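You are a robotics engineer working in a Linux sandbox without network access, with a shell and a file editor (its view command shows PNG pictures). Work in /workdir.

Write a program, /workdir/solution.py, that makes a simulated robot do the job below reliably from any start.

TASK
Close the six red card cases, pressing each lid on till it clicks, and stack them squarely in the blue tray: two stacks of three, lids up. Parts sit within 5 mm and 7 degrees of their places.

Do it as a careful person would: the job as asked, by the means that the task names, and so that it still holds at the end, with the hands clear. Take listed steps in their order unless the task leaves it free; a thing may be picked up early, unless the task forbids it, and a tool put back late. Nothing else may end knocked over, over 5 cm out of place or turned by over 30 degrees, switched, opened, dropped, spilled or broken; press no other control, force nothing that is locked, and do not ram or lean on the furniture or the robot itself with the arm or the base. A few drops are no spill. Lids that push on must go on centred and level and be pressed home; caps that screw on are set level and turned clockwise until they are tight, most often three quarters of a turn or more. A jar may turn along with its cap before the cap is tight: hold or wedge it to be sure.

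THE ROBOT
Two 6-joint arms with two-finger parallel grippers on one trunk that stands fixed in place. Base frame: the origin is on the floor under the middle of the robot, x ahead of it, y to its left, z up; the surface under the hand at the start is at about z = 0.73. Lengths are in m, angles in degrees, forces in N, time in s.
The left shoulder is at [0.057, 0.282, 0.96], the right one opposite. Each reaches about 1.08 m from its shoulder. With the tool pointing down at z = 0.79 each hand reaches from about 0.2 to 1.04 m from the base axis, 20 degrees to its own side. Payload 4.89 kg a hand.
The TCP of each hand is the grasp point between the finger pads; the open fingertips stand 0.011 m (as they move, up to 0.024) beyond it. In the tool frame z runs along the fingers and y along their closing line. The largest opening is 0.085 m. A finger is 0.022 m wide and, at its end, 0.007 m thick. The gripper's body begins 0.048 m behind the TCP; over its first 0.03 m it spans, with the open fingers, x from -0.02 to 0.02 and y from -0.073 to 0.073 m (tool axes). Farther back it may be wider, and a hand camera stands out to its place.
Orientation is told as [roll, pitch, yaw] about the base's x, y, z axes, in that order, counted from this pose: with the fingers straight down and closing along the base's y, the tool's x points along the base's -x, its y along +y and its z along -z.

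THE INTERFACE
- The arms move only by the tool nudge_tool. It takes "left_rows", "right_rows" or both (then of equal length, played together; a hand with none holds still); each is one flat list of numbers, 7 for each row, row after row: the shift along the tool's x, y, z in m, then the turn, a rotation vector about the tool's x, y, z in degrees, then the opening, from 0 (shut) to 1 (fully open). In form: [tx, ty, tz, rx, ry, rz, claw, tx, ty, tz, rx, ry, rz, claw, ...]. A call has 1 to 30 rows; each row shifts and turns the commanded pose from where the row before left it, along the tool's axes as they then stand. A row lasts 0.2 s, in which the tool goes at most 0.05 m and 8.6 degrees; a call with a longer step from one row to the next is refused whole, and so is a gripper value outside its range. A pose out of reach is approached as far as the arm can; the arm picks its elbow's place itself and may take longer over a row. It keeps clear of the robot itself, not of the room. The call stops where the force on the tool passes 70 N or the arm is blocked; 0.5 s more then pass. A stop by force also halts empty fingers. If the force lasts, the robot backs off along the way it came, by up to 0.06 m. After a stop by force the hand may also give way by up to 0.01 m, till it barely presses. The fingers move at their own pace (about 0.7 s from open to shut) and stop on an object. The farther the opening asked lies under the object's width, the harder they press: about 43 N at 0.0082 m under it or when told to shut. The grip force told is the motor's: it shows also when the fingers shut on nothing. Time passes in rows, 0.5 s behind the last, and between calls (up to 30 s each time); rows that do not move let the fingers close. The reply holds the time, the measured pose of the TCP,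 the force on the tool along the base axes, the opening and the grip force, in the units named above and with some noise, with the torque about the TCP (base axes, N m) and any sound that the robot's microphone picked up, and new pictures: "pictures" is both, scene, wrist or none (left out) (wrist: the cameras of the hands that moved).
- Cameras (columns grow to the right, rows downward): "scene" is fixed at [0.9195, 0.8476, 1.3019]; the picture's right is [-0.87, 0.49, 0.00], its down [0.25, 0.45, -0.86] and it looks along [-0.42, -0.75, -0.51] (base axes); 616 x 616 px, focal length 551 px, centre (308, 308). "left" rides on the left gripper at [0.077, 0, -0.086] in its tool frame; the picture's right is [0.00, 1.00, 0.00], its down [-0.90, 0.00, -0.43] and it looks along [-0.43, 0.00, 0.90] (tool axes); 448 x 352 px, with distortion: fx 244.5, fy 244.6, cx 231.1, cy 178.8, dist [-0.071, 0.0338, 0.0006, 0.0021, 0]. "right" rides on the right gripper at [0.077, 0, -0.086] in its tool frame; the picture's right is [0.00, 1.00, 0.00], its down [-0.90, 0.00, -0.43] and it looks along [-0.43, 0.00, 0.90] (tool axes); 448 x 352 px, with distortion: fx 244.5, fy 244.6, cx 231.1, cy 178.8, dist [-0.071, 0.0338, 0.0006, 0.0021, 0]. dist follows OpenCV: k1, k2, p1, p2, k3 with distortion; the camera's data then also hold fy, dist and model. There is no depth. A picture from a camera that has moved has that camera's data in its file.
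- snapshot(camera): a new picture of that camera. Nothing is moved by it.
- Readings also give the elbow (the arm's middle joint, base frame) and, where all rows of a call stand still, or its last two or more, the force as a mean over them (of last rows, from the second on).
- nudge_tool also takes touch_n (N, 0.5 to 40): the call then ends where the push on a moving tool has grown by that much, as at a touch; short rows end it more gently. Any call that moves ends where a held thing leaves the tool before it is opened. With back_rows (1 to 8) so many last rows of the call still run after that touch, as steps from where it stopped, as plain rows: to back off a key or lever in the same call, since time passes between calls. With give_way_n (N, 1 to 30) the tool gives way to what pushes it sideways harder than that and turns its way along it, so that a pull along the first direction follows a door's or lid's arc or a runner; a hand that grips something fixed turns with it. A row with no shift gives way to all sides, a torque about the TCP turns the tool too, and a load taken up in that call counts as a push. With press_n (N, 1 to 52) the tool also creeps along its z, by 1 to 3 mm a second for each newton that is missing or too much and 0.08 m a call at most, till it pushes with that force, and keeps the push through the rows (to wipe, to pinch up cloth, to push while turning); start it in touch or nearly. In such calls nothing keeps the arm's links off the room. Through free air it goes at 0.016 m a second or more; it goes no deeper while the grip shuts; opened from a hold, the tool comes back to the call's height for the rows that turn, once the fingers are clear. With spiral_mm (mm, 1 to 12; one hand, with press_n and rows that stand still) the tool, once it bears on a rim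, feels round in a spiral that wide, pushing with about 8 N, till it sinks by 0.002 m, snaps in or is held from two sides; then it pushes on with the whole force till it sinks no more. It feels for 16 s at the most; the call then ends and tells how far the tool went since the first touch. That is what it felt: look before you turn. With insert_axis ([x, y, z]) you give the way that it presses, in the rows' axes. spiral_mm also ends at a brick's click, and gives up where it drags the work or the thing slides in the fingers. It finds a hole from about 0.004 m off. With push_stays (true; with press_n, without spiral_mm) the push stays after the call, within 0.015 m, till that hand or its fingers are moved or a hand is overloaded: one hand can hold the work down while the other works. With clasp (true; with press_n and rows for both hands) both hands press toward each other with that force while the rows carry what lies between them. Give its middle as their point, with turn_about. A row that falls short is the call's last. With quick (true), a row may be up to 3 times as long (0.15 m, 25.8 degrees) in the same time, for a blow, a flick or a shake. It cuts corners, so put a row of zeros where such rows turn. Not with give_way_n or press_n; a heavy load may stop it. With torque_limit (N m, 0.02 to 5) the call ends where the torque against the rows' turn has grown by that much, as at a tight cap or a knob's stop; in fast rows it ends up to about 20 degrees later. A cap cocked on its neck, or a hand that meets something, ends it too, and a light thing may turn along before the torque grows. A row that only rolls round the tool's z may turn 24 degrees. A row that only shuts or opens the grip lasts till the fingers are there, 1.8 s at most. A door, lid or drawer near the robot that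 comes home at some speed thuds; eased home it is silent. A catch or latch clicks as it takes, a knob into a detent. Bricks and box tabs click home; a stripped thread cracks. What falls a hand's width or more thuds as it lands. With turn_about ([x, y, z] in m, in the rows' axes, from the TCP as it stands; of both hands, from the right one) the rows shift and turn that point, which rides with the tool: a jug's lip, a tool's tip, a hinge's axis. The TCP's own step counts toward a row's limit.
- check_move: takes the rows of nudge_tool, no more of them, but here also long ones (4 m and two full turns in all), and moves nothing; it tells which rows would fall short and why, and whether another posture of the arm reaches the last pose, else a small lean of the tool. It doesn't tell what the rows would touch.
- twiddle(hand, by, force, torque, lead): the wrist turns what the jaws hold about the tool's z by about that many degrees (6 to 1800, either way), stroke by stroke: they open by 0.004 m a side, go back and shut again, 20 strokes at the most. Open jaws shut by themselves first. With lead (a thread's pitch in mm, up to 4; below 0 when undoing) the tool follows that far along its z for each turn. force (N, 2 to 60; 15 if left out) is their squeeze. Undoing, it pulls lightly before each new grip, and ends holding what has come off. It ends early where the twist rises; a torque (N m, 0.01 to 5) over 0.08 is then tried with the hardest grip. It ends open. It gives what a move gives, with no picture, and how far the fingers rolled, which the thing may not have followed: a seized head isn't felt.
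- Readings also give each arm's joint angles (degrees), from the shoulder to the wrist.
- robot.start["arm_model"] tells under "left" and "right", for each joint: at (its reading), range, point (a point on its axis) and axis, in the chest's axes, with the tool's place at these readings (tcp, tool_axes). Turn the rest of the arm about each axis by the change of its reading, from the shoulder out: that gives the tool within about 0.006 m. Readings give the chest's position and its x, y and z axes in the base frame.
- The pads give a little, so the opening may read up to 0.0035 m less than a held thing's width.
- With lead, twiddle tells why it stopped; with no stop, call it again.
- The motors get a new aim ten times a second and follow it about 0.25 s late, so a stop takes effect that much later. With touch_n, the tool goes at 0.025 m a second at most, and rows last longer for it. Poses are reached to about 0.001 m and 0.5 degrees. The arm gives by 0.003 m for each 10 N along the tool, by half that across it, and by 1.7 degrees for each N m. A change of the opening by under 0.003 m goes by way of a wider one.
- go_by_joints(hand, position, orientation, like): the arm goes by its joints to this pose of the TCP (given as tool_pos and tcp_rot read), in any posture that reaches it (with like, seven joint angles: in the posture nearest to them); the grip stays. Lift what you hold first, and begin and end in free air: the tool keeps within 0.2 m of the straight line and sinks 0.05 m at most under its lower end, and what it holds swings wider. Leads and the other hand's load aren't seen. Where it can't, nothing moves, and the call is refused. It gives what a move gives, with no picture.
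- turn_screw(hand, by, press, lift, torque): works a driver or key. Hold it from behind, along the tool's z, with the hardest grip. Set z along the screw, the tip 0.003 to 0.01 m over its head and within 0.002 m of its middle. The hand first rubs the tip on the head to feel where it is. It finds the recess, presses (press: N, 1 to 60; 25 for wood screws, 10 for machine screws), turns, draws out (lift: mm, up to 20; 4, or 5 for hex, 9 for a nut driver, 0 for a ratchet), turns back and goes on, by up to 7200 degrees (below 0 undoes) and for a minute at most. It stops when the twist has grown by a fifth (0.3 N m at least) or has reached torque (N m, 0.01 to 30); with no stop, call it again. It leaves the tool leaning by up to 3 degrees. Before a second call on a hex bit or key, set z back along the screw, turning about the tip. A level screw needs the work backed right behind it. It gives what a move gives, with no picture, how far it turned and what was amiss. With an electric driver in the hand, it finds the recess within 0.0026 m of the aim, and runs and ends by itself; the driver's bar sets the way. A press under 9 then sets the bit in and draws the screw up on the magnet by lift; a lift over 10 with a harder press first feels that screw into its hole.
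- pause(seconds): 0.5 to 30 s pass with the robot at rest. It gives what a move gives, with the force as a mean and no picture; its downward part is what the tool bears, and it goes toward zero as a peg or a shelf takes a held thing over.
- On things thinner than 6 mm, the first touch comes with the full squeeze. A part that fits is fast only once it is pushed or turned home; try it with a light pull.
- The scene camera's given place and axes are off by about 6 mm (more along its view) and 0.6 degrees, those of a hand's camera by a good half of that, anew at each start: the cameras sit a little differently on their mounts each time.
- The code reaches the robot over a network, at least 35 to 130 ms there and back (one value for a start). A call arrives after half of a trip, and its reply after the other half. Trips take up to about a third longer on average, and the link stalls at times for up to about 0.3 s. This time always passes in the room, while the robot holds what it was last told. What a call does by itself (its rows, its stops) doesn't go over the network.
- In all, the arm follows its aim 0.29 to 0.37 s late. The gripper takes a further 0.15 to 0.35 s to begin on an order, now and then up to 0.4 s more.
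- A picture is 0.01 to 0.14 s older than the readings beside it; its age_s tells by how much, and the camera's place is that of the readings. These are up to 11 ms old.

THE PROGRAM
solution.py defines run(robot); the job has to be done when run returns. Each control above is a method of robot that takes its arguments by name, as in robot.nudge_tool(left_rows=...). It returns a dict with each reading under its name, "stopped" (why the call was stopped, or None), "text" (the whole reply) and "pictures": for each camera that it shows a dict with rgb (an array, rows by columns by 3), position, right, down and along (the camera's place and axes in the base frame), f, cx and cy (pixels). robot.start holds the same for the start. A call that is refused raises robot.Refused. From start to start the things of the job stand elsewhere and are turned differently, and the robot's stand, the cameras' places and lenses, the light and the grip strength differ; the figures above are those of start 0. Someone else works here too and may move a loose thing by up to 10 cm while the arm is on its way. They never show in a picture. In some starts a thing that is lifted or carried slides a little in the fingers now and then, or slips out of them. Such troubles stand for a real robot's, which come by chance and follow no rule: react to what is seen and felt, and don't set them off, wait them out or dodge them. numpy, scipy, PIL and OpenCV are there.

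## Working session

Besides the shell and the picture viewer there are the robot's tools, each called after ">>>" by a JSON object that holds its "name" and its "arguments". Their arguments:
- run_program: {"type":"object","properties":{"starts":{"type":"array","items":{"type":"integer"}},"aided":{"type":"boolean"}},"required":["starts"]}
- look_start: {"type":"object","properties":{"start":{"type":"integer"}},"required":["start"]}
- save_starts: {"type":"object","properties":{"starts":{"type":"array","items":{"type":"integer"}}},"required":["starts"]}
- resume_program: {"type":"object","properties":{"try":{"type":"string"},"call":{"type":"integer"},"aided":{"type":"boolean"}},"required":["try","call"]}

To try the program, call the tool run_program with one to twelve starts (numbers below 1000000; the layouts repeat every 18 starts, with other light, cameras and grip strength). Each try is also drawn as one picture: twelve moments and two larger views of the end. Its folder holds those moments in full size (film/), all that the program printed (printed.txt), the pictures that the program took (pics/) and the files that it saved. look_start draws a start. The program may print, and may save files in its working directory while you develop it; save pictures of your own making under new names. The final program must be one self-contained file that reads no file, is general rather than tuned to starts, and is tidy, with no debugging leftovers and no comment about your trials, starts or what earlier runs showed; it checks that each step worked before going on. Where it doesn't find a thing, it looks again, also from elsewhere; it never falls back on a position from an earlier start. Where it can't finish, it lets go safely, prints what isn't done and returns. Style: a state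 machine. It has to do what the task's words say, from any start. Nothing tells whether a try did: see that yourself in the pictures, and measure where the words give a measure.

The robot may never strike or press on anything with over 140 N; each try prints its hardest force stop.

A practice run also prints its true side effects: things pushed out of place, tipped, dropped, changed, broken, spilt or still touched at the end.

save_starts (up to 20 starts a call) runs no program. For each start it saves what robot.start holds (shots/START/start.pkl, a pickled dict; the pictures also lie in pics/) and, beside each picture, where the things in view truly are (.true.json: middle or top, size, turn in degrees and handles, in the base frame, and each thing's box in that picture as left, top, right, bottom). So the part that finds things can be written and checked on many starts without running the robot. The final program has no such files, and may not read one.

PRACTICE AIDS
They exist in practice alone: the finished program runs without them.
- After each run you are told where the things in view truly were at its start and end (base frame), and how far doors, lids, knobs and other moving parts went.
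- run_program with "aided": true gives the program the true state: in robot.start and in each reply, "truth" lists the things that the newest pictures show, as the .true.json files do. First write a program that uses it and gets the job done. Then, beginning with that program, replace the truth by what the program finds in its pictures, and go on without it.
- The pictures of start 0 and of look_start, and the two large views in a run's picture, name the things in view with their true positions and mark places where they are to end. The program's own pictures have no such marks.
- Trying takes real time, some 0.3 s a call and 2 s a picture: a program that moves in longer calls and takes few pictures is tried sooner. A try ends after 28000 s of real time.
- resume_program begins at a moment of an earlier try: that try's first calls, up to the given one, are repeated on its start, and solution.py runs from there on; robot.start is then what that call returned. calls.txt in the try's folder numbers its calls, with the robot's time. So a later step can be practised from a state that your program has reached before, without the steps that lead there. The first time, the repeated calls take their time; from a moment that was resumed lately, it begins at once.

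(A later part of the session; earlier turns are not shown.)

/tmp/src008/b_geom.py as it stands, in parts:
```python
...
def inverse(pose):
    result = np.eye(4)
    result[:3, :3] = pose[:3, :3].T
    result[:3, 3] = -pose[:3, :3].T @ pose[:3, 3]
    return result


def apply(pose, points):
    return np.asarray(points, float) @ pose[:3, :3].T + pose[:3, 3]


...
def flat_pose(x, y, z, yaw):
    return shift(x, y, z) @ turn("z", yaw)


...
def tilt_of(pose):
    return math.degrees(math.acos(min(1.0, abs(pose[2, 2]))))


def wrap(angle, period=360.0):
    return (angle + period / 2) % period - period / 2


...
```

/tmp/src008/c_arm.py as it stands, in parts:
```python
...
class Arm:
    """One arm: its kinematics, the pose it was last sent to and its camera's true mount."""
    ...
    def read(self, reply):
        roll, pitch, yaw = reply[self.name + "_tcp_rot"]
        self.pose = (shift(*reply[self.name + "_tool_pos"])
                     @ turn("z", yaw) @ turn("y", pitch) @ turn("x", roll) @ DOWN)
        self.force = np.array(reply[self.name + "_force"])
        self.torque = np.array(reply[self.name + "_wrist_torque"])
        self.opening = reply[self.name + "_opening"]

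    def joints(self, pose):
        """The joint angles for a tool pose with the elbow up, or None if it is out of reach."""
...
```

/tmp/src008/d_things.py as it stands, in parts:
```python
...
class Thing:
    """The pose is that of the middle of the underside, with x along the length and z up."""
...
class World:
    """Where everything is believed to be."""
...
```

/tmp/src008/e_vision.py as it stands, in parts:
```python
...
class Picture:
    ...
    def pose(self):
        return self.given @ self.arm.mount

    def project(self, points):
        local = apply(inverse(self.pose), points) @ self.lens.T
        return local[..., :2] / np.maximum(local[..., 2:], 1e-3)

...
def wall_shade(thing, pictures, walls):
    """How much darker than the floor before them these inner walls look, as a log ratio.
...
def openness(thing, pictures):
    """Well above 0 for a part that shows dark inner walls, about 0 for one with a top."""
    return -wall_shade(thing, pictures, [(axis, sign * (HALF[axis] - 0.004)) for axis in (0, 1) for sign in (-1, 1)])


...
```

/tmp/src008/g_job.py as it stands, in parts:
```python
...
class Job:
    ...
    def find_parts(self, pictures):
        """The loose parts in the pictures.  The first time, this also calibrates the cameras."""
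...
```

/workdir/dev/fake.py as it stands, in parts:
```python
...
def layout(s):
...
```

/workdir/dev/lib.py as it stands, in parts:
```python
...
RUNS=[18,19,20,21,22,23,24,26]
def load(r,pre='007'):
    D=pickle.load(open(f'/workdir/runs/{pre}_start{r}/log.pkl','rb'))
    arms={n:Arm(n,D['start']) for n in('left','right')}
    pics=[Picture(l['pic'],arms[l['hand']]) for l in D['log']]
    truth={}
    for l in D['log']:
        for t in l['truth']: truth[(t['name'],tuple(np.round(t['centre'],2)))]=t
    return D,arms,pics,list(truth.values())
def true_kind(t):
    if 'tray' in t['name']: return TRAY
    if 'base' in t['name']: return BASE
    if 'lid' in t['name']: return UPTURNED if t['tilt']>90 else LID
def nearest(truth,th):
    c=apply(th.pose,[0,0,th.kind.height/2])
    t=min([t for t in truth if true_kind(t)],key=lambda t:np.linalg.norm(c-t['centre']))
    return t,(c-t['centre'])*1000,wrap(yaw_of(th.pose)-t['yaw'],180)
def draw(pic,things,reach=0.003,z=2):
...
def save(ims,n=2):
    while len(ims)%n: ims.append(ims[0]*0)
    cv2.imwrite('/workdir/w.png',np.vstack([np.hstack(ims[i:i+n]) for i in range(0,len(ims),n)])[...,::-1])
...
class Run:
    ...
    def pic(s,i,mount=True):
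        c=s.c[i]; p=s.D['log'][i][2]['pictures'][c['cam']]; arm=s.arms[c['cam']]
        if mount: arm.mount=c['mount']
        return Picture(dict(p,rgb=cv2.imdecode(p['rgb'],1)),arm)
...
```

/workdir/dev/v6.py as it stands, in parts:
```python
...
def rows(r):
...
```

View /workdir/w.png

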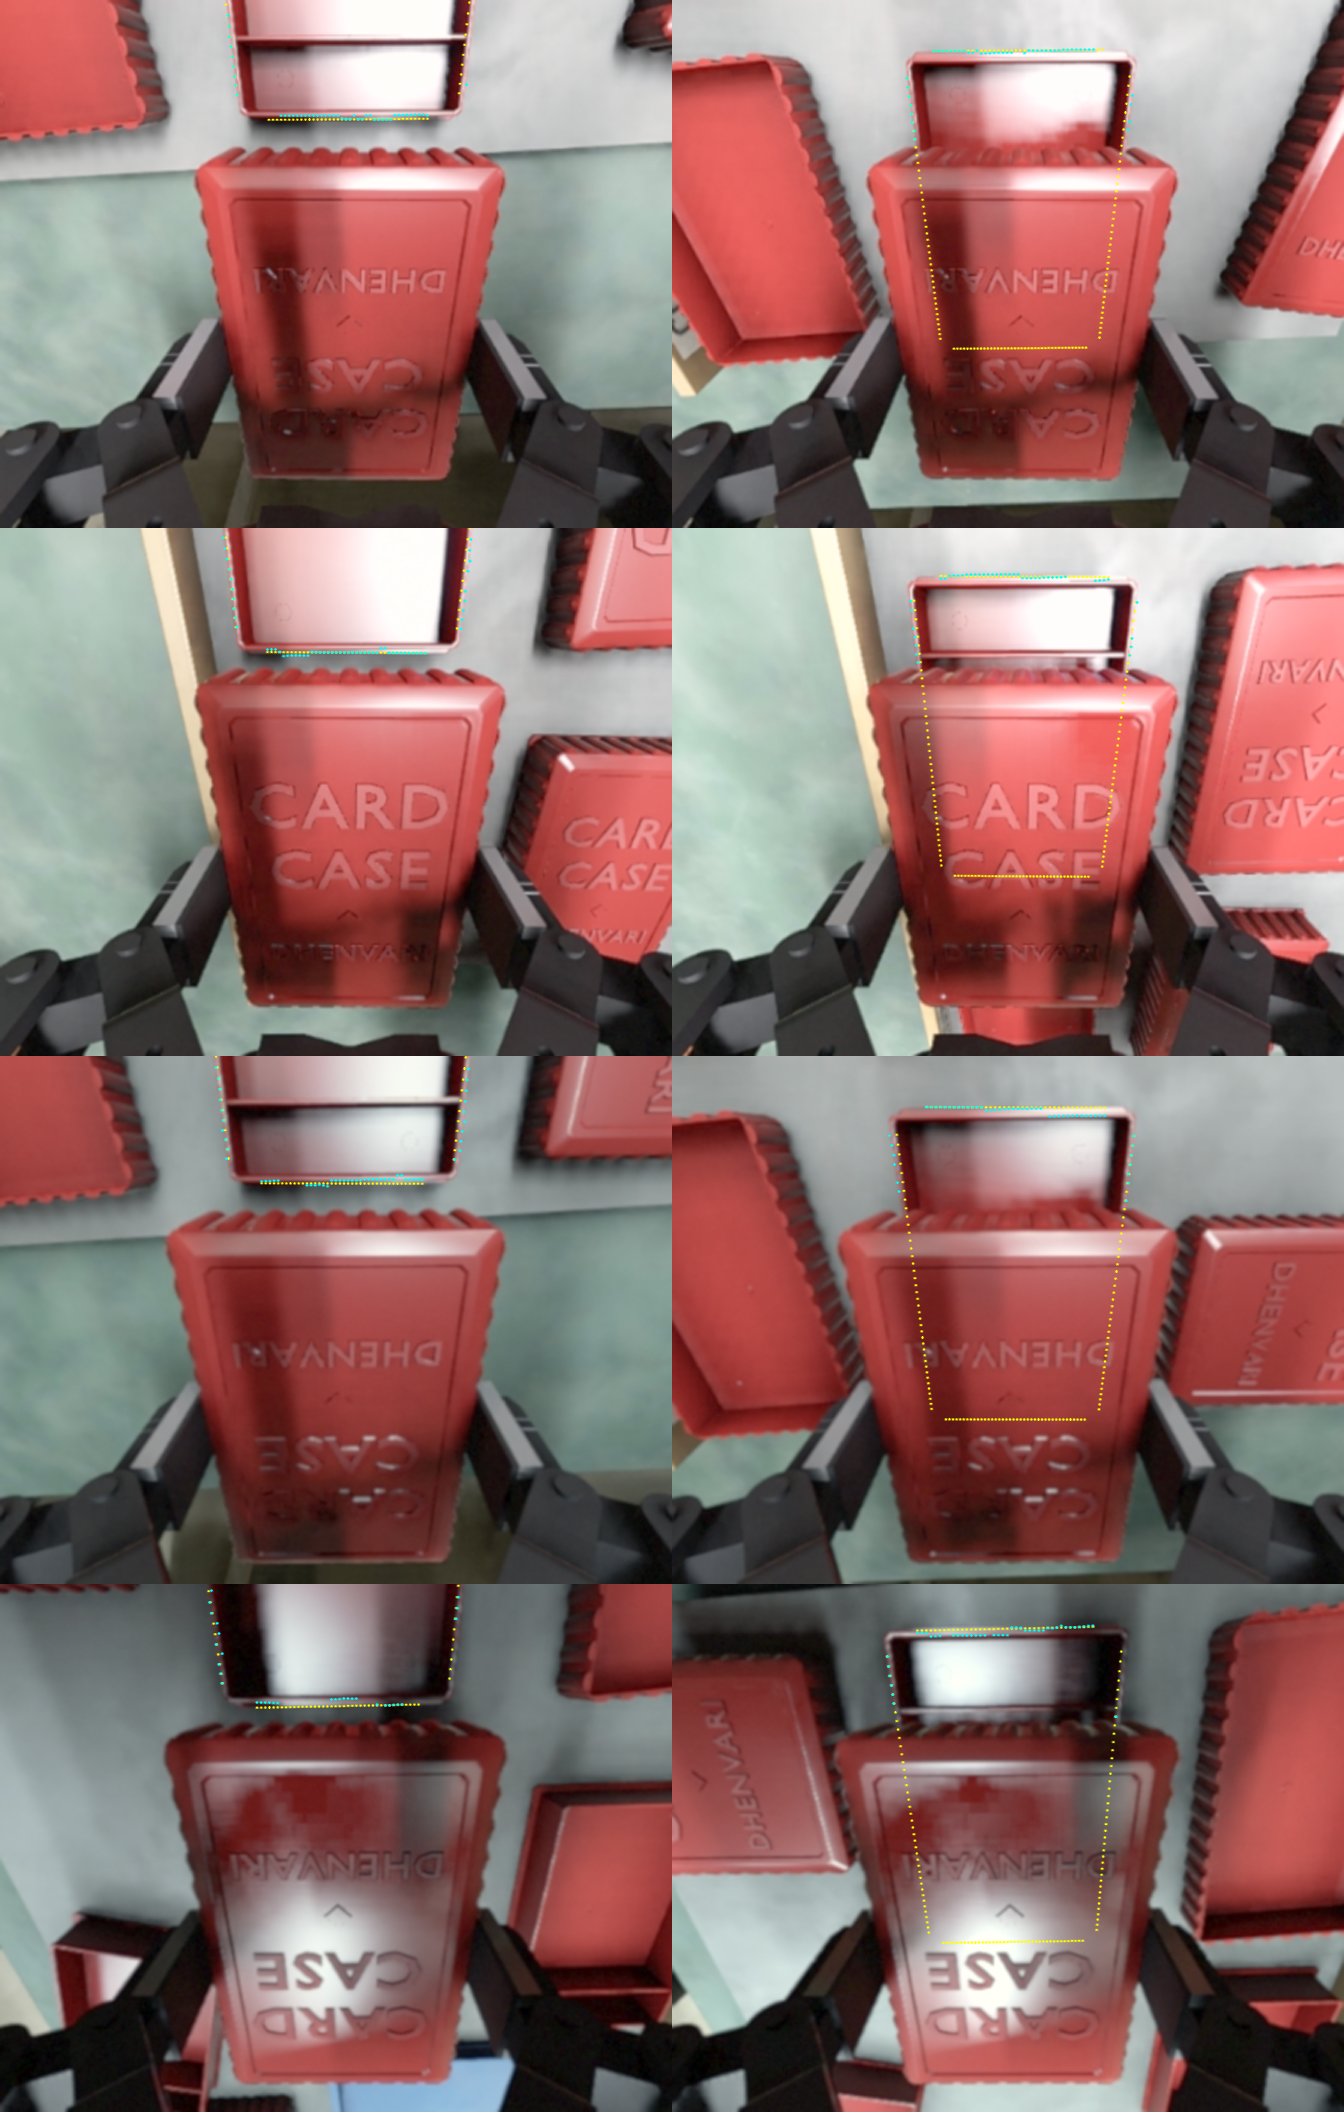

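```bash
cd /workdir; export OMP_NUM_THREADS=1; cat dev/v10.py | head -40; python3 - <<'EOF'
import pickle,numpy as np
D=pickle.load(open('/workdir/runs/007_start18/log.pkl','rb'))
print(len(D['log']),[ (l['hand'],l.get('tag'),round(l['pic']['position'][2],2)) for l in D['log']], D['log'][0].keys())
EOF
```

```text
exec(open('/workdir/dev/v8.py').read())
import json
class Fixed: mount=np.eye(4)
for s in range(18):
    st=pickle.load(open(f'/workdir/shots/{s}/start.pkl','rb'))
    tr=[t for t in json.load(open(f'/workdir/shots/{s}/pics/000_scene.true.json'))['things'] if 'tray' in t['name']]
    p=Picture(st['pictures']['scene'],Fixed); p.clear[3:-3,3:-3]=1
    f=find_rectangles([p],TRAY,(0.7,0),1.2,2)
    print(s,[(round(float(t.score),2),nearest(tr,t)[1][:2].round(),nearest(tr,t)[2]) for t in f] if tr else None)
D,arms,pics,truth,things=cached(18)
tray=things[0]; print(tray.pose)
P=flat_pose(*tray.pose[:2,3],0,-90)
ims=[]
for z in(0.742,0.756,0.766):
    xs=np.arange(-.45,.45,.0005); ys=np.arange(.145,-.09,-.0005)
    g=apply(P,np.dstack([*np.meshgrid(xs,ys),np.full((len(ys),len(xs)),z)]))
    im=np.ascontiguousarray(np.uint8(np.clip(pics[2].sample(pics[2].rgb,pics[2].project(g)),0,255)))
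    for y in(.13,.124,.0705,.0645,-.0645,-.0705): cv2.line(im,(0,int((.145-y)/.0005)),(800,int((.145-y)/.0005)),(255,255,0))
    for x in(-.44,-.106,-.1,-.014,.014,.1,.106): cv2.line(im,(int((x+.45)/.0005),0),(int((x+.45)/.0005),300),(255,255,0))
    ims.append(im[:,:1300])
save(ims,1)
16 [('left', 'survey', np.float64(1.11)), ('right', 'survey', np.float64(1.11)), ('left', 'survey', np.float64(1.11)), ('right', 'survey', np.float64(1.11)), ('left', 'survey', np.float64(1.0)), ('right', 'survey', np.float64(1.0)), ('left', 'survey', np.float64(1.0)), ('right', 'survey', np.float64(1.0)), ('left', 'close', np.float64(0.89)), ('right', 'close', np.float64(0.89)), ('left', 'close', np.float64(0.89)), ('right', 'close', np.float64(0.89)), ('left', 'close', np.float64(0.89)), ('right', 'close', np.float64(0.89)), ('left', 'close', np.float64(0.89)), ('right', 'close', np.float64(0.89))] dict_keys(['tag', 'hand', 'pic', 'truth', 'tool', 'opening'])
```

```bash
cd /workdir; export OMP_NUM_THREADS=1; cat >> dev/lib.py <<'EOF'
def surveys(runs=None):
    """yields name, arms, 8 pictures, truth, close pictures [(pic,truth)]"""
    for r in RUNS:
        if runs and f'007_start{r}' not in runs: continue
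        D,arms,pics,truth=load(r); yield f'007_{r}',arms,pics[:8],truth,[(p,l['truth']) for p,l in zip(pics[8:],D['log'][8:])]
    for d in sorted(glob.glob('/workdir/runs/*/ctx.pkl')):
        run=d.split('/')[-2]
        if runs and run not in runs: continue
        R=Run(run); ids=[i for i,c in R.c.items() if c['where'].startswith('survey')]
        for k in range(0,len(ids)-7,8):
            for a in R.arms.values(): a.mount=np.eye(4)
            truth={}
            for i in ids[k:k+8]:
                for t in R.c[i]['truth']: truth[(t['name'],tuple(np.round(t['centre'],2)))]=t
            end=ids[k+8] if k+8<len(ids) else 1e9
            yield f'{run}_{k//8}',R.arms,[R.pic(i,False) for i in ids[k:k+8]],list(truth.values()),[(R.pic(i,False),c['truth']) for i,c in R.c.items() if ids[k]<i<end and c['where'].startswith('pick')]
EOF
cat > dev/s1.py <<'EOF'
exec(open('/workdir/dev/lib.py').read())
np.set_printoptions(precision=2,suppress=True,linewidth=200)
for name,arms,pics,truth,close in surveys(sys.argv[1:]):
    t=[t for t in truth if 'tray' in t['name']][0]
    job=Job.__new__(Job); job.world=World(Thing(TRAY,flat_pose(*t['centre'][:2],BOARD_Z,t['yaw']))); job.calibrated=False
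    job.robot=type('R',(),dict(arms=list(arms.values())))
    parts=job.find_parts(pics); rows=[]
    for p in parts:
        t,e,y=nearest(truth,p); div=-min(wall_shade(p,pics,[(0,s*DIVIDER)]) for s in(-1,1))
        rows.append((true_kind(t).name[0].upper(),round(openness(p,pics),2),round(div,2),'' if true_kind(t) is p.kind else '<<'+p.kind.name+str(t['centre'])))
    print(name,len(parts),' '.join('%s%.2f/%.2f%s'%r for r in sorted(rows)),flush=True)
EOF
python3 dev/s1.py 008_start36 008_start40 > /tmp/a.txt & python3 dev/s1.py 008_start49 008_start37 > /tmp/b.txt; wait; cat /tmp/a.txt /tmp/b.txt
```

```text
008_start36_0 12 B0.84/0.55 B0.84/0.70 B1.34/1.27 B1.70/1.57 B1.82/1.12 B1.91/1.44 L0.03/0.03 L0.06/0.05 L0.10/0.06 L0.12/0.15 U0.62/0.06 U0.64/0.72<<base[0.703, -0.357, 0.753]
008_start36_1 12 B0.84/0.87 B0.90/0.58 B1.13/0.47 B1.34/1.34 B1.70/1.60 B1.76/0.69 L0.06/0.01 L0.06/0.04 L0.10/0.05 L0.15/0.00 U0.57/0.08 U0.83/0.40<<base[0.703, -0.357, 0.753]
008_start36_2 12 B-0.00/1.37<<lid[0.559, -0.425, 0.753] B0.84/0.75 B1.12/0.62 B1.38/1.27 B1.74/1.55 B1.77/1.17 L0.06/0.04 L0.07/-0.02 L0.09/0.03 L0.11/0.04 U0.38/0.12 U0.62/0.09
008_start36_3 12 B0.82/0.51 B0.82/0.92 B1.00/0.06<<upturned lid[0.585, -0.038, 0.753] B1.35/1.42 B1.78/1.44 B1.85/0.71 L0.03/0.01 L0.06/0.03 L0.13/0.04 L0.13/0.08 U0.58/0.63<<base[0.703, -0.357, 0.753] U0.60/0.06
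008_start36_4 12 B0.72/0.64 B0.82/0.60 B0.98/0.74 B1.37/1.27 B1.74/1.13 B1.74/1.63 L0.02/0.02 L0.06/0.07 L0.11/0.02 L0.12/0.05 U0.30/0.46<<lid[0.703, -0.357, 0.753] U0.63/0.11
008_start36_5 12 B-0.00/1.26<<lid[0.559, -0.425, 0.753] B0.82/0.67 B1.01/0.55 B1.44/1.33 B1.75/1.67 B1.93/1.60 L0.05/0.02 L0.05/0.07 L0.09/0.02 L0.12/0.12 U0.61/0.18 U0.67/0.05
008_start40_0 12 B0.78/0.71 B0.93/0.54 B1.21/1.64 B1.42/1.39 B1.92/1.18 B1.94/1.90 L0.01/0.03 L0.07/0.01 L0.13/0.10 L0.15/0.06 U0.33/0.44<<lid[0.703, -0.307, 0.753] U0.59/0.08
008_start40_1 12 B0.80/0.93 B0.88/0.90 B0.92/0.69 B1.31/1.41 B1.90/1.22 B1.95/1.44 L0.03/0.04 L0.10/0.01 L0.13/0.00 L0.15/0.01 U0.44/0.25 U0.52/0.08
008_start40_2 12 B0.77/0.73 B1.11/0.65 B1.21/1.71 B1.32/1.32 B1.86/1.96 B1.92/1.09 L0.03/0.02 L0.06/0.03 L0.10/0.05 L0.11/0.01 U0.55/0.14 U0.61/0.11
008_start37_0 12 B0.63/0.50 B1.03/0.85 B1.18/1.54 B1.57/1.91 B1.73/1.75 B1.90/1.95 L-0.01/0.01 L0.12/0.03 L0.16/0.00 L0.22/0.02 U0.57/0.15 U0.64/0.06
008_start37_1 12 B0.63/0.44 B0.88/0.77 B0.99/0.80 B1.48/1.82 B1.68/2.03 B1.83/1.52 L0.01/-0.00 L0.08/0.06 L0.11/0.02 L0.15/0.03 L0.19/-0.01 U0.54/0.05
008_start37_2 12 B0.70/0.39 B1.16/1.64 B1.18/0.94 B1.45/1.80 B1.87/1.79 B1.93/1.83 L0.07/0.01 L0.09/0.02 L0.16/0.15 L0.17/-0.01 L0.19/0.03 U0.65/0.06
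008_start37_3 12 B0.58/0.47 B0.96/0.79 B1.08/0.82 B1.51/1.91 B1.66/1.90 B1.85/1.65 L-0.00/-0.00 L0.14/0.02 L0.17/0.05 L0.18/0.04 L0.20/0.04 U0.58/0.05
008_start37_4 12 B0.73/0.46 B0.96/0.97 B0.99/0.86 B1.49/1.72 B1.66/1.77 B1.75/2.25 L0.01/0.03 L0.09/0.01 L0.09/0.06 L0.13/-0.03 L0.14/0.04 U0.60/0.05
008_start37_5 11 B0.11/-0.00<<lid[0.654, 0.468, 0.753] B0.72/0.53 B1.19/1.60 B1.57/1.93 B1.87/1.82 B1.87/1.89 L0.04/0.02 L0.12/0.06 L0.15/0.01 L0.20/0.02 U0.67/0.06
008_start49_0 12 B0.84/0.41 B0.86/0.66 B1.25/1.57 B1.42/1.19 B1.90/1.63 B2.06/1.28 L0.03/0.05 L0.09/-0.01 L0.13/0.16 L0.16/0.01 U0.22/0.18<<lid[0.753, -0.307, 0.753] U0.57/0.07
008_start49_1 12 B0.75/0.63 B0.86/0.69 B0.87/1.02 B1.30/1.13 B1.72/2.05 B2.01/1.48 L0.01/-0.00 L0.09/0.02 L0.14/0.06 L0.16/0.05 U0.54/0.09 U0.64/0.29
008_start49_2 11 B0.84/0.72 B1.05/0.53 B1.24/1.64 B1.31/1.14 B2.00/1.09 L0.08/0.02 L0.09/0.06 L0.10/0.04 L0.12/0.05 L0.15/0.08 U0.58/0.09
008_start49_3 12 B0.70/0.46 B0.87/1.05 B0.94/0.76 B1.29/1.18 B1.85/1.90 B1.92/1.50 L0.01/0.01 L0.10/-0.02 L0.11/0.09 L0.14/0.03 L0.19/0.02 U0.52/0.06
008_start49_4 12 B0.83/0.55 B0.84/0.66 B0.97/0.93 B1.30/1.10 B1.83/1.71 B2.08/1.18 L0.01/0.00 L0.09/0.08 L0.10/0.07 L0.11/-0.01 L0.13/0.07 U0.58/0.07
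008_start49_5 12 B0.87/0.65 B1.01/0.44 B1.24/1.64 B1.34/1.20 B1.92/1.15 B1.97/1.69 L0.03/0.03 L0.09/0.00 L0.12/0.15 L0.15/0.04 L0.15/0.08 U0.62/0.07
```

```bash
cd /workdir; export OMP_NUM_THREADS=1; cat > dev/s2.py <<'EOF'
exec(open('/workdir/dev/lib.py').read())
want={'008_start36_0':(0.703,-0.357),'008_start49_0':(0.753,-0.307),'008_start36_2':(0.559,-0.425),'008_start36_3':(0.585,-0.038),'008_start49_2':None}
ims=[]
for name,arms,pics,truth,close in surveys(['008_start36','008_start49']):
    if name not in want: continue
    t=[t for t in truth if 'tray' in t['name']][0]
    job=Job.__new__(Job); job.world=World(Thing(TRAY,flat_pose(*t['centre'][:2],BOARD_Z,t['yaw']))); job.calibrated=False
    job.robot=type('R',(),dict(arms=list(arms.values())))
    parts=job.find_parts(pics)
    if want[name] is None:
        t=max([t for t in truth if 'case' in t['name']],key=lambda t:min(np.linalg.norm(p.pose[:2,3]-t['centre'][:2]) for p in parts)); print(t)
        p=Thing(BASE,flat_pose(*t['centre'][:2],BOARD_Z,t['yaw']))
    else: p=min(parts,key=lambda p:np.linalg.norm(p.pose[:2,3]-want[name]))
    print(name,nearest(truth,p),tilt_of(p.pose))
    row=[]
    for pic in pics:
        c=pic.project(apply(p.pose,[0,0,.01]))
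        if -30<c[0]<478 and -30<c[1]<380:
            im=cv2.copyMakeBorder(draw(pic,[p],z=2),300,300,300,300,0); x,y=np.int32(c*2)+300
            row.append(im[y-140:y+140,x-140:x+140])
    ims+=(row+[row[0]*0]*6)[:6]
save(ims,6)
EOF
python3 dev/s2.py
```

```text
008_start36_0 ({'name': 'red case lid', 'centre': [0.703, -0.357, 0.753], 'size': [0.125, 0.08, 0.022], 'yaw': -93.0, 'tilt': 180, 'foot_top_z': [0.742, 0.764]}, array([2.13972304, 1.82271375, 4.12867425]), -0.21277224825314534) 1.5414408713127532
008_start36_2 ({'name': 'red case base', 'centre': [0.559, -0.425, 0.753], 'size': [0.125, 0.08, 0.022], 'yaw': 82.0, 'tilt': 0, 'foot_top_z': [0.742, 0.764]}, array([ 1.30754275,  0.97540756, -0.00268436]), -0.6123293387062319) 0.0003192850902210276
008_start36_3 ({'name': 'red case base', 'centre': [0.585, -0.038, 0.753], 'size': [0.125, 0.08, 0.022], 'yaw': 6.0, 'tilt': 0, 'foot_top_z': [0.742, 0.764]}, array([ 1.93475829,  0.95542388, -4.59867189]), -0.4299756908087602) 3.520609425233619
008_start49_0 ({'name': 'red case lid', 'centre': [0.753, -0.307, 0.753], 'size': [0.125, 0.08, 0.022], 'yaw': -93.0, 'tilt': 180, 'foot_top_z': [0.742, 0.764]}, array([-0.35760056, -0.68477621, -2.89956446]), -0.4336611893704685) 3.7408294661113697
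{'name': 'red case base', 'centre': [0.632, 0.198, 0.753], 'size': [0.125, 0.08, 0.022], 'yaw': -107.0, 'tilt': 0, 'foot_top_z': [0.742, 0.764]}
008_start49_2 ({'name': 'red case base', 'centre': [0.632, 0.198, 0.753], 'size': [0.125, 0.08, 0.022], 'yaw': -107.0, 'tilt': 0, 'foot_top_z': [0.742, 0.764]}, array([0., 0., 0.]), 0.0) 0.0
```

View /workdir/w.png

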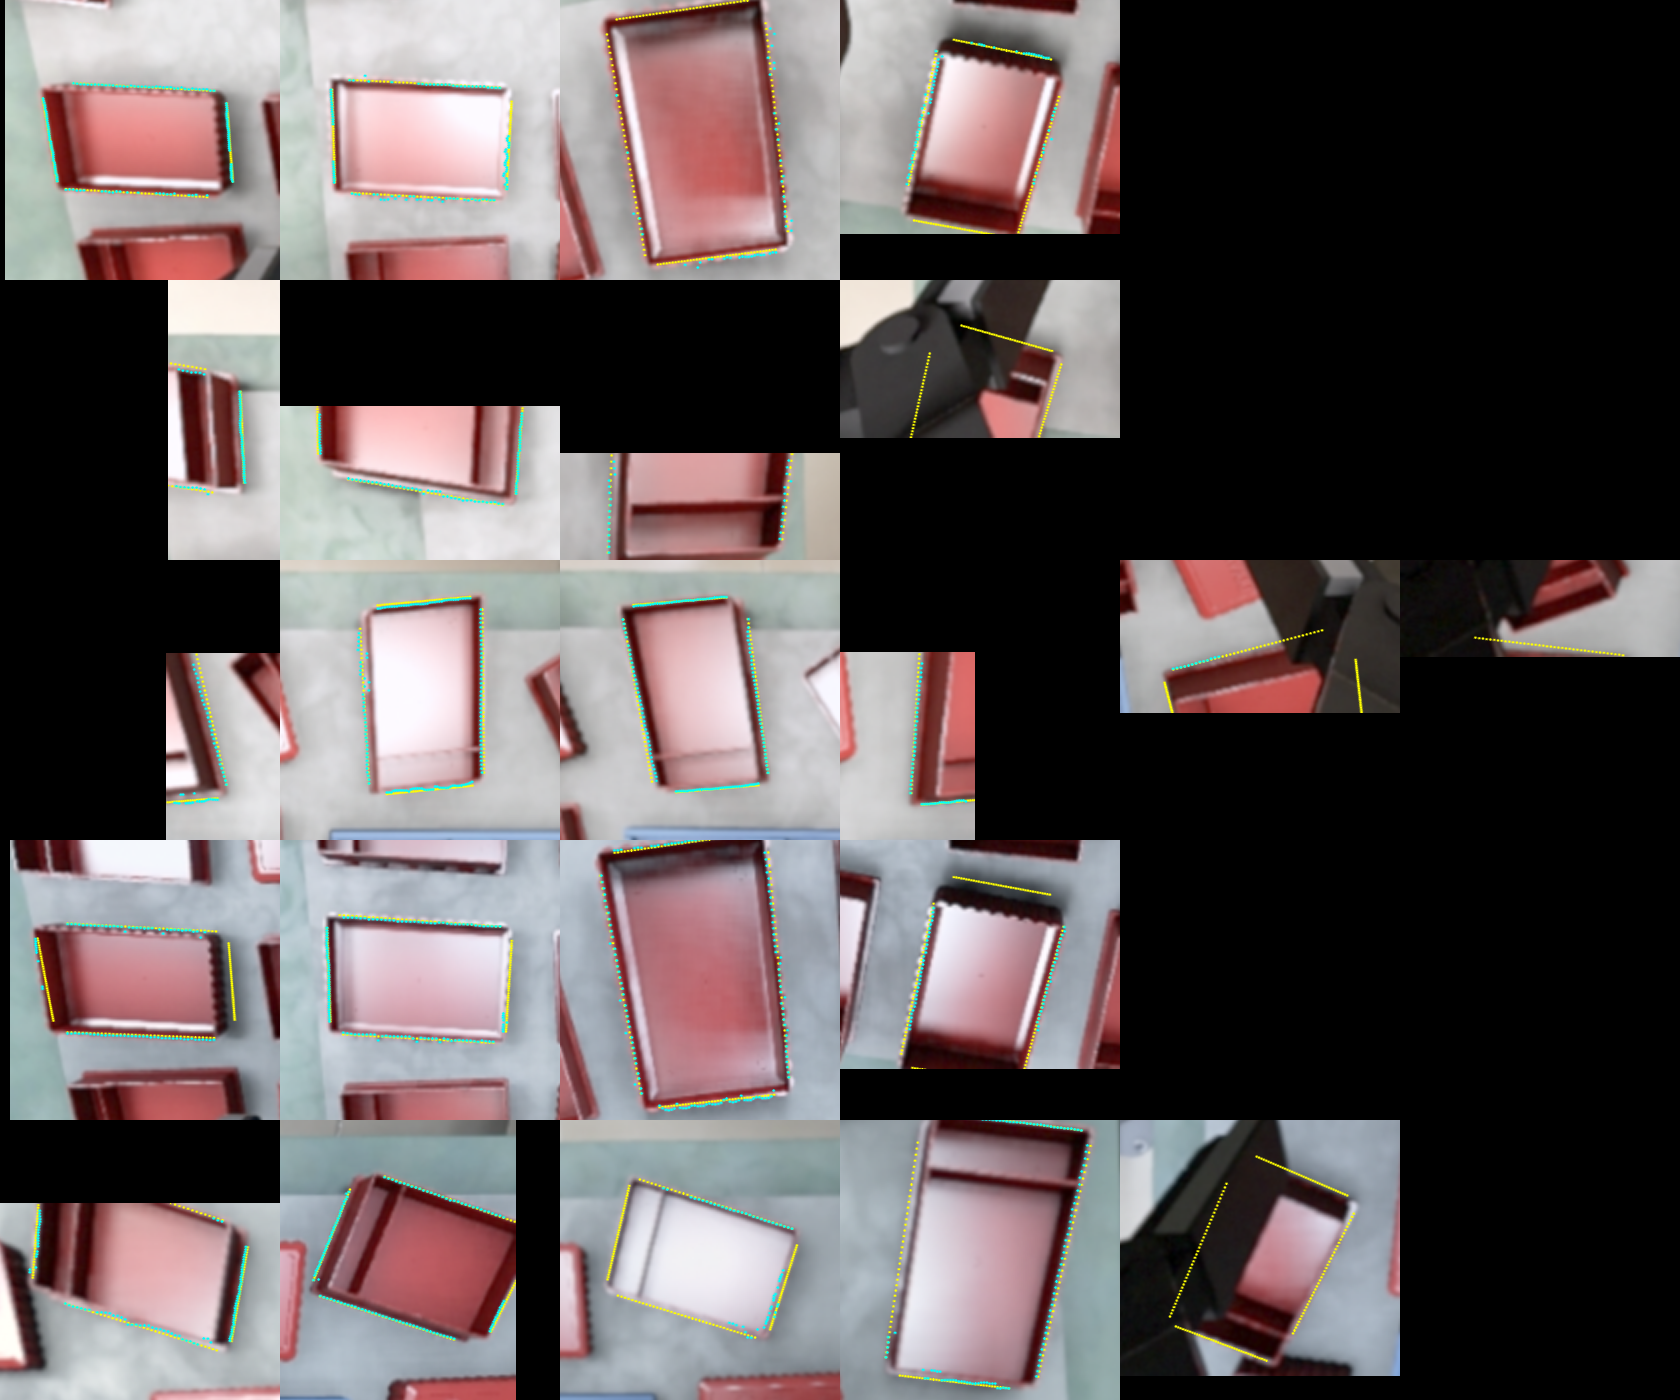

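```bash
cd /workdir; export OMP_NUM_THREADS=1; cat > dev/d6.py <<'EOF'
exec(open('/workdir/dev/fake.py').read().split('if __name__')[0])
L={}
for n in range(18):
    T=layout(n)
    if n+18 in RUNS:
        T=list({(t['name'],tuple(np.round(t['centre'],2))):t for t in T+load(n+18)[3]}.values())
    if not [t for t in T if 'board' in t['name']]:
        t=[t for t in T if 'tray' in t['name']][0]; T.append(dict(name='board',centre=list(apply(flat_pose(*t['centre'],t['yaw']),[0,-.04,0])),yaw=t['yaw'],tilt=0))
    L[n]=T
    b=[t for t in T if 'board' in t['name']][0]; B=inverse(flat_pose(*b['centre'][:2],.742,b['yaw']))
    print(n,np.round(b['centre'][:2],3),b['yaw'],len([t for t in T if 'case' in t['name']]),' '.join('%s(%d,%d,%d%s)'%(true_kind(t).name[0].upper(),*(apply(B,t['centre'])[:2]*1000),wrap(t['yaw']-b['yaw'],180),'' if abs(wrap(t['tilt'],180))<1 else 't') for t in sorted([t for t in T if 'case' in t['name']],key=lambda t:tuple(np.round(apply(B,t['centre'])[1::-1]/.11)))))
pickle.dump(L,open('/workdir/dev/layouts.pkl','wb'))
a=Arm('left',pickle.load(open('/workdir/shots/0/start.pkl','rb'))); print(a.root,a.upper,a.fore,a.offset,a.wrist,a.hand,a.low,a.high)
for run in('008_start37','008_start40','008_start49'):
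    R=Run(run)
    for i,(n,k,rep) in enumerate(R.D['log']):
        if n=='nudge_tool' and ((run[-2:]=='40' and 'forearm' in (rep['stopped'] or '')) or (i+1 in R.c and 'hand_over' in R.c[i+1]['where'])):
            for a in R.arms.values():
                a.read(rep); q=np.array(rep[a.name+'_joint angles']); c=a.pose[:3,3]-a.hand*a.pose[:3,2]
                print(run,i,a.name,q,'tcp',a.pose[:3,3],'z',a.pose[:3,2],'centre',c,'end z',a.root[2]+a.upper*np.cos(np.radians(q[1]))+a.fore*np.cos(np.radians(q[1]+q[3])),a.joints(a.pose))
EOF
python3 dev/d6.py
```

```text
0 [0.708 0.005] -90.0 12 L(-435,-120,18) B(-103,-140,33) B(42,-123,-84) L(184,-133,-74) B(430,-148,-8) B(-362,-5,-3) L(-203,-5,2) B(203,-4,4) U(362,-5,-3) U(-360,108,2) L(200,109,-2) B(360,107,2)
1 [0.658 0.105] -90.0 12 L(-351,-150,-11) B(-51,-126,42) L(117,-138,29) B(299,-121,19) B(-362,-5,-3) L(-203,-5,2) B(203,-4,4) U(362,-5,-3) U(-360,108,2) B(-199,107,-2) L(200,109,-2) B(448,121,6t)
2 [0.758 0.055] -90.0 12 L(-437,-154,4t) B(44,-122,60) L(258,-126,-13) B(444,-138,12t) B(-362,-5,-3) L(-206,-45,-52) B(203,-4,4) U(362,-5,-3) U(-360,108,2) B(-200,107,-2) L(200,109,-2) B(360,107,2)
3 [0.658 0.105] -90.0 12 L(-449,-122,23t) B(-205,-117,3) B(-9,-115,79) L(203,-119,2) B(362,-118,-3) B(-362,-5,-3) L(-203,-5,2) U(362,-5,-3) U(-360,108,2) B(-199,107,-2) L(200,109,-2) B(360,107,2)
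4 [0.708 0.055] -90.0 12 L(-278,-134,70) B(21,-135,40) L(201,-139,37) B(362,-118,-3) B(-362,-5,-3) L(-203,-5,2) B(203,-4,4) U(362,-5,-3) U(-360,108,2) B(-199,107,-2) L(200,109,-2) B(360,107,2)
5 [0.808 0.005] -90.0 12 L(-444,-122,-23t) B(-192,-127,0) L(-13,-134,45) L(138,-142,82) B(338,-144,-85) B(-391,4,-5) B(-200,23,71) B(203,-4,4) U(362,-5,-3) U(-360,108,2) L(200,109,-2) B(360,107,2)
6 [0.858 0.055] -90.0 12 L(-362,-120,-2) B(-164,-136,-18) L(4,-90,-8) B(214,-115,89) B(422,-129,-23) B(-362,-5,-3) L(-203,-5,2) U(362,-5,-3) U(-360,108,2) B(-200,107,-2) L(199,109,-2) B(360,107,2)
7 [0.708 0.005] -90.0 12 L(-368,-134,7) B(10,-108,89) L(129,-113,3) B(333,-131,-81) B(-416,-9,-24) L(-203,-5,2) B(203,-4,4) U(362,-5,-3) U(-360,108,2) B(-199,107,-2) L(200,109,-2) B(360,107,2)
8 [0.752 0.033] -135.0 12 L(-422,-140,-28t) B(-130,-134,-22) L(127,-154,-6) B(446,-132,-15t) B(-362,-5,-3) L(-202,-4,2) B(206,-22,79) U(362,-5,-3) U(-359,108,2) B(-199,107,-2) L(200,109,-2) B(360,107,2)
9 [0.758 0.005] -90.0 12 L(-362,-120,-2) B(-205,-117,3) L(-40,-115,67) L(203,-119,2) B(408,-145,89) B(-362,-5,-3) L(-203,-5,2) B(203,-4,4) U(362,-5,-3) U(-360,108,2) B(-199,107,-2) B(303,110,-7)
10 [0.758 0.005] -90.0 12 L(-401,-140,15) B(-238,-133,9) L(182,-164,1) B(362,-118,-3) B(-362,-5,-3) L(-203,-5,2) B(205,-24,27) U(362,-5,-3) U(-360,108,2) B(-199,107,-2) L(200,109,-2) B(360,107,2)
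11 [ 0.752 -0.038] -135.0 12 L(-417,-140,13t) B(-165,-141,83) L(-7,-125,-78) L(202,-119,2) B(362,-118,-3) B(-362,-5,-3) L(-202,-4,2) B(200,23,-7) U(362,-5,-3) U(-359,108,2) B(-199,107,-2) B(360,107,2)
12 [0.758 0.005] -90.0 12 L(-362,-120,-2) B(-205,-117,3) L(-47,-124,13) L(107,-134,-10) B(379,-138,-74) B(-362,-5,-3) B(203,-4,4) U(362,-5,-3) U(-360,108,2) B(-205,98,8) L(200,109,-2) B(385,107,1)
13 [0.758 0.055] -90.0 12 L(-383,-131,87) B(-143,-126,-17) L(202,-119,2) B(362,-118,-3) B(-362,-5,-3) L(-203,-5,2) B(203,-4,4) U(362,-5,-3) U(-360,108,2) B(-200,107,-2) L(200,109,-2) B(360,107,2)
14 [0.758 0.055] -90.0 12 L(-362,-120,-2) B(-181,-132,75) L(-40,-153,8) B(362,-118,-3) B(-362,-5,-3) L(-203,-5,2) B(203,-4,4) U(362,-5,-3) U(-360,108,2) B(-200,107,-2) L(200,109,-2) B(360,107,2)Traceback (most recent call last):
  File "/workdir/dev/d6.py", line 8, in <module>
    t=[t for t in T if 'tray' in t['name']][0]; T.append(dict(name='board',centre=list(apply(flat_pose(*t['centre'],t['yaw']),[0,-.04,0])),yaw=t['yaw'],tilt=0))
      ~~~~~~~~~~~~~~~~~~~~~~~~~~~~~~~~~~~~~^^^
IndexError: list index out of range
```

```bash
cd /workdir; export OMP_NUM_THREADS=1; python3 - <<'EOF'
s=open('dev/d6.py').read()
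s=s.replace("t=[t for t in T if 'tray' in t['name']][0]; T.append(dict(name='board',centre=list(apply(flat_pose(*t['centre'],t['yaw']),[0,-.04,0])),yaw=t['yaw'],tilt=0))",
"t=max([t for t in T if t['tilt']>90],key=lambda t:t['centre'][1]); yaw=t['yaw']-2; T.append(dict(name='board',centre=list(apply(flat_pose(*t['centre'],yaw),[.36,-.1085,0])),yaw=yaw,tilt=0))").replace("    print(n,np","    if n>14: print(n,np")
open('dev/d6.py','w').write(s)
EOF
python3 dev/d6.py
```

```text
15 [0.809 0.105] -90.0 12 L(-457,-149,13t) B(-127,-135,-25) L(161,-133,-73) B(455,-131,-29t) B(-426,-14,-11) L(-202,-5,2) B(203,-4,4) U(362,-5,-3) U(-360,108,2) B(-199,107,-2) L(200,109,-2) B(360,107,2)
16 [0.858 0.005] -90.0 12 L(-362,-120,-2) B(-205,-117,3) L(52,-123,-4) L(203,-119,2) B(362,-118,-3) B(-362,-5,-3) L(-203,-5,2) B(207,11,22) U(362,-5,-3) U(-360,108,2) B(-199,107,-2) B(360,107,2)
17 [0.758 0.055] -90.0 12 L(-323,-140,-31) B(-138,-129,13) L(202,-119,2) B(428,-144,-2) B(-432,-11,0) L(-203,-5,2) B(203,-4,4) U(362,-5,-3) U(-360,108,2) B(-200,107,-2) L(200,109,-2) B(360,107,2)
[0.06 0.42 0.96] 0.42504406693052693 0.3920075978317735 0.13403285999999998 0.09999125000000003 0.24204075 [-166.  -91.   10.  -62.   12. -171.] [166. 108. 160. 269. 168. 171.]
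008_start37 24 left [-1.2 58.5  0.  51.6 43.3 48.3 16.3] tcp [0.67  0.138 0.884] z [-0.672 -0.68  -0.294] centre [0.832 0.302 0.955] end z 1.0473735640188964 [-1.211 58.439 51.783 43.419 48.274 16.288]
008_start37 24 right [ 26.   50.5   0.  107.7 232.4  71.5  -4.9] tcp [0.617 0.085 0.9  ] z [ 0.681  0.685 -0.259] centre [ 0.452 -0.08   0.963] end z 0.8663654735743882 [ 25.951  50.462 107.719 232.345  71.497  -4.903]
008_start40 58 left [   5.3   49.6    0.    59.7   66.7   51.1 -145.5] tcp [0.671 0.076 0.9  ] z [-0.584 -0.576 -0.572] centre [0.812 0.215 1.038] end z 1.1059113368450475 [   5.315   49.636   59.586   66.533   51.112 -145.551]
008_start40 58 right [ 16.1  59.9   0.  115.3 265.5  62.5   0.6] tcp [ 0.582 -0.013  0.884] z [0.724 0.69  0.004] centre [ 0.407 -0.18   0.883] end z 0.7825080262408936 [ 16.17   59.839 115.347 265.437  62.571   0.563]
008_start49 45 left [-0.9 63.2  0.  43.3 47.7 35.1 26.5] tcp [0.753 0.098 0.883] z [-0.48  -0.825 -0.299] centre [0.869 0.298 0.955] end z 1.0402058239402816 [-0.859 63.177 43.3   47.738 35.187 26.513]
008_start49 45 right [ 12.   54.4   0.   95.3 218.1  44.3 -15.7] tcp [0.717 0.034 0.899] z [ 0.486  0.835 -0.257] centre [ 0.599 -0.168  0.961] end z 0.8688073451084355 [ 12.026  54.428  95.328 218.151  44.292 -15.694]
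```

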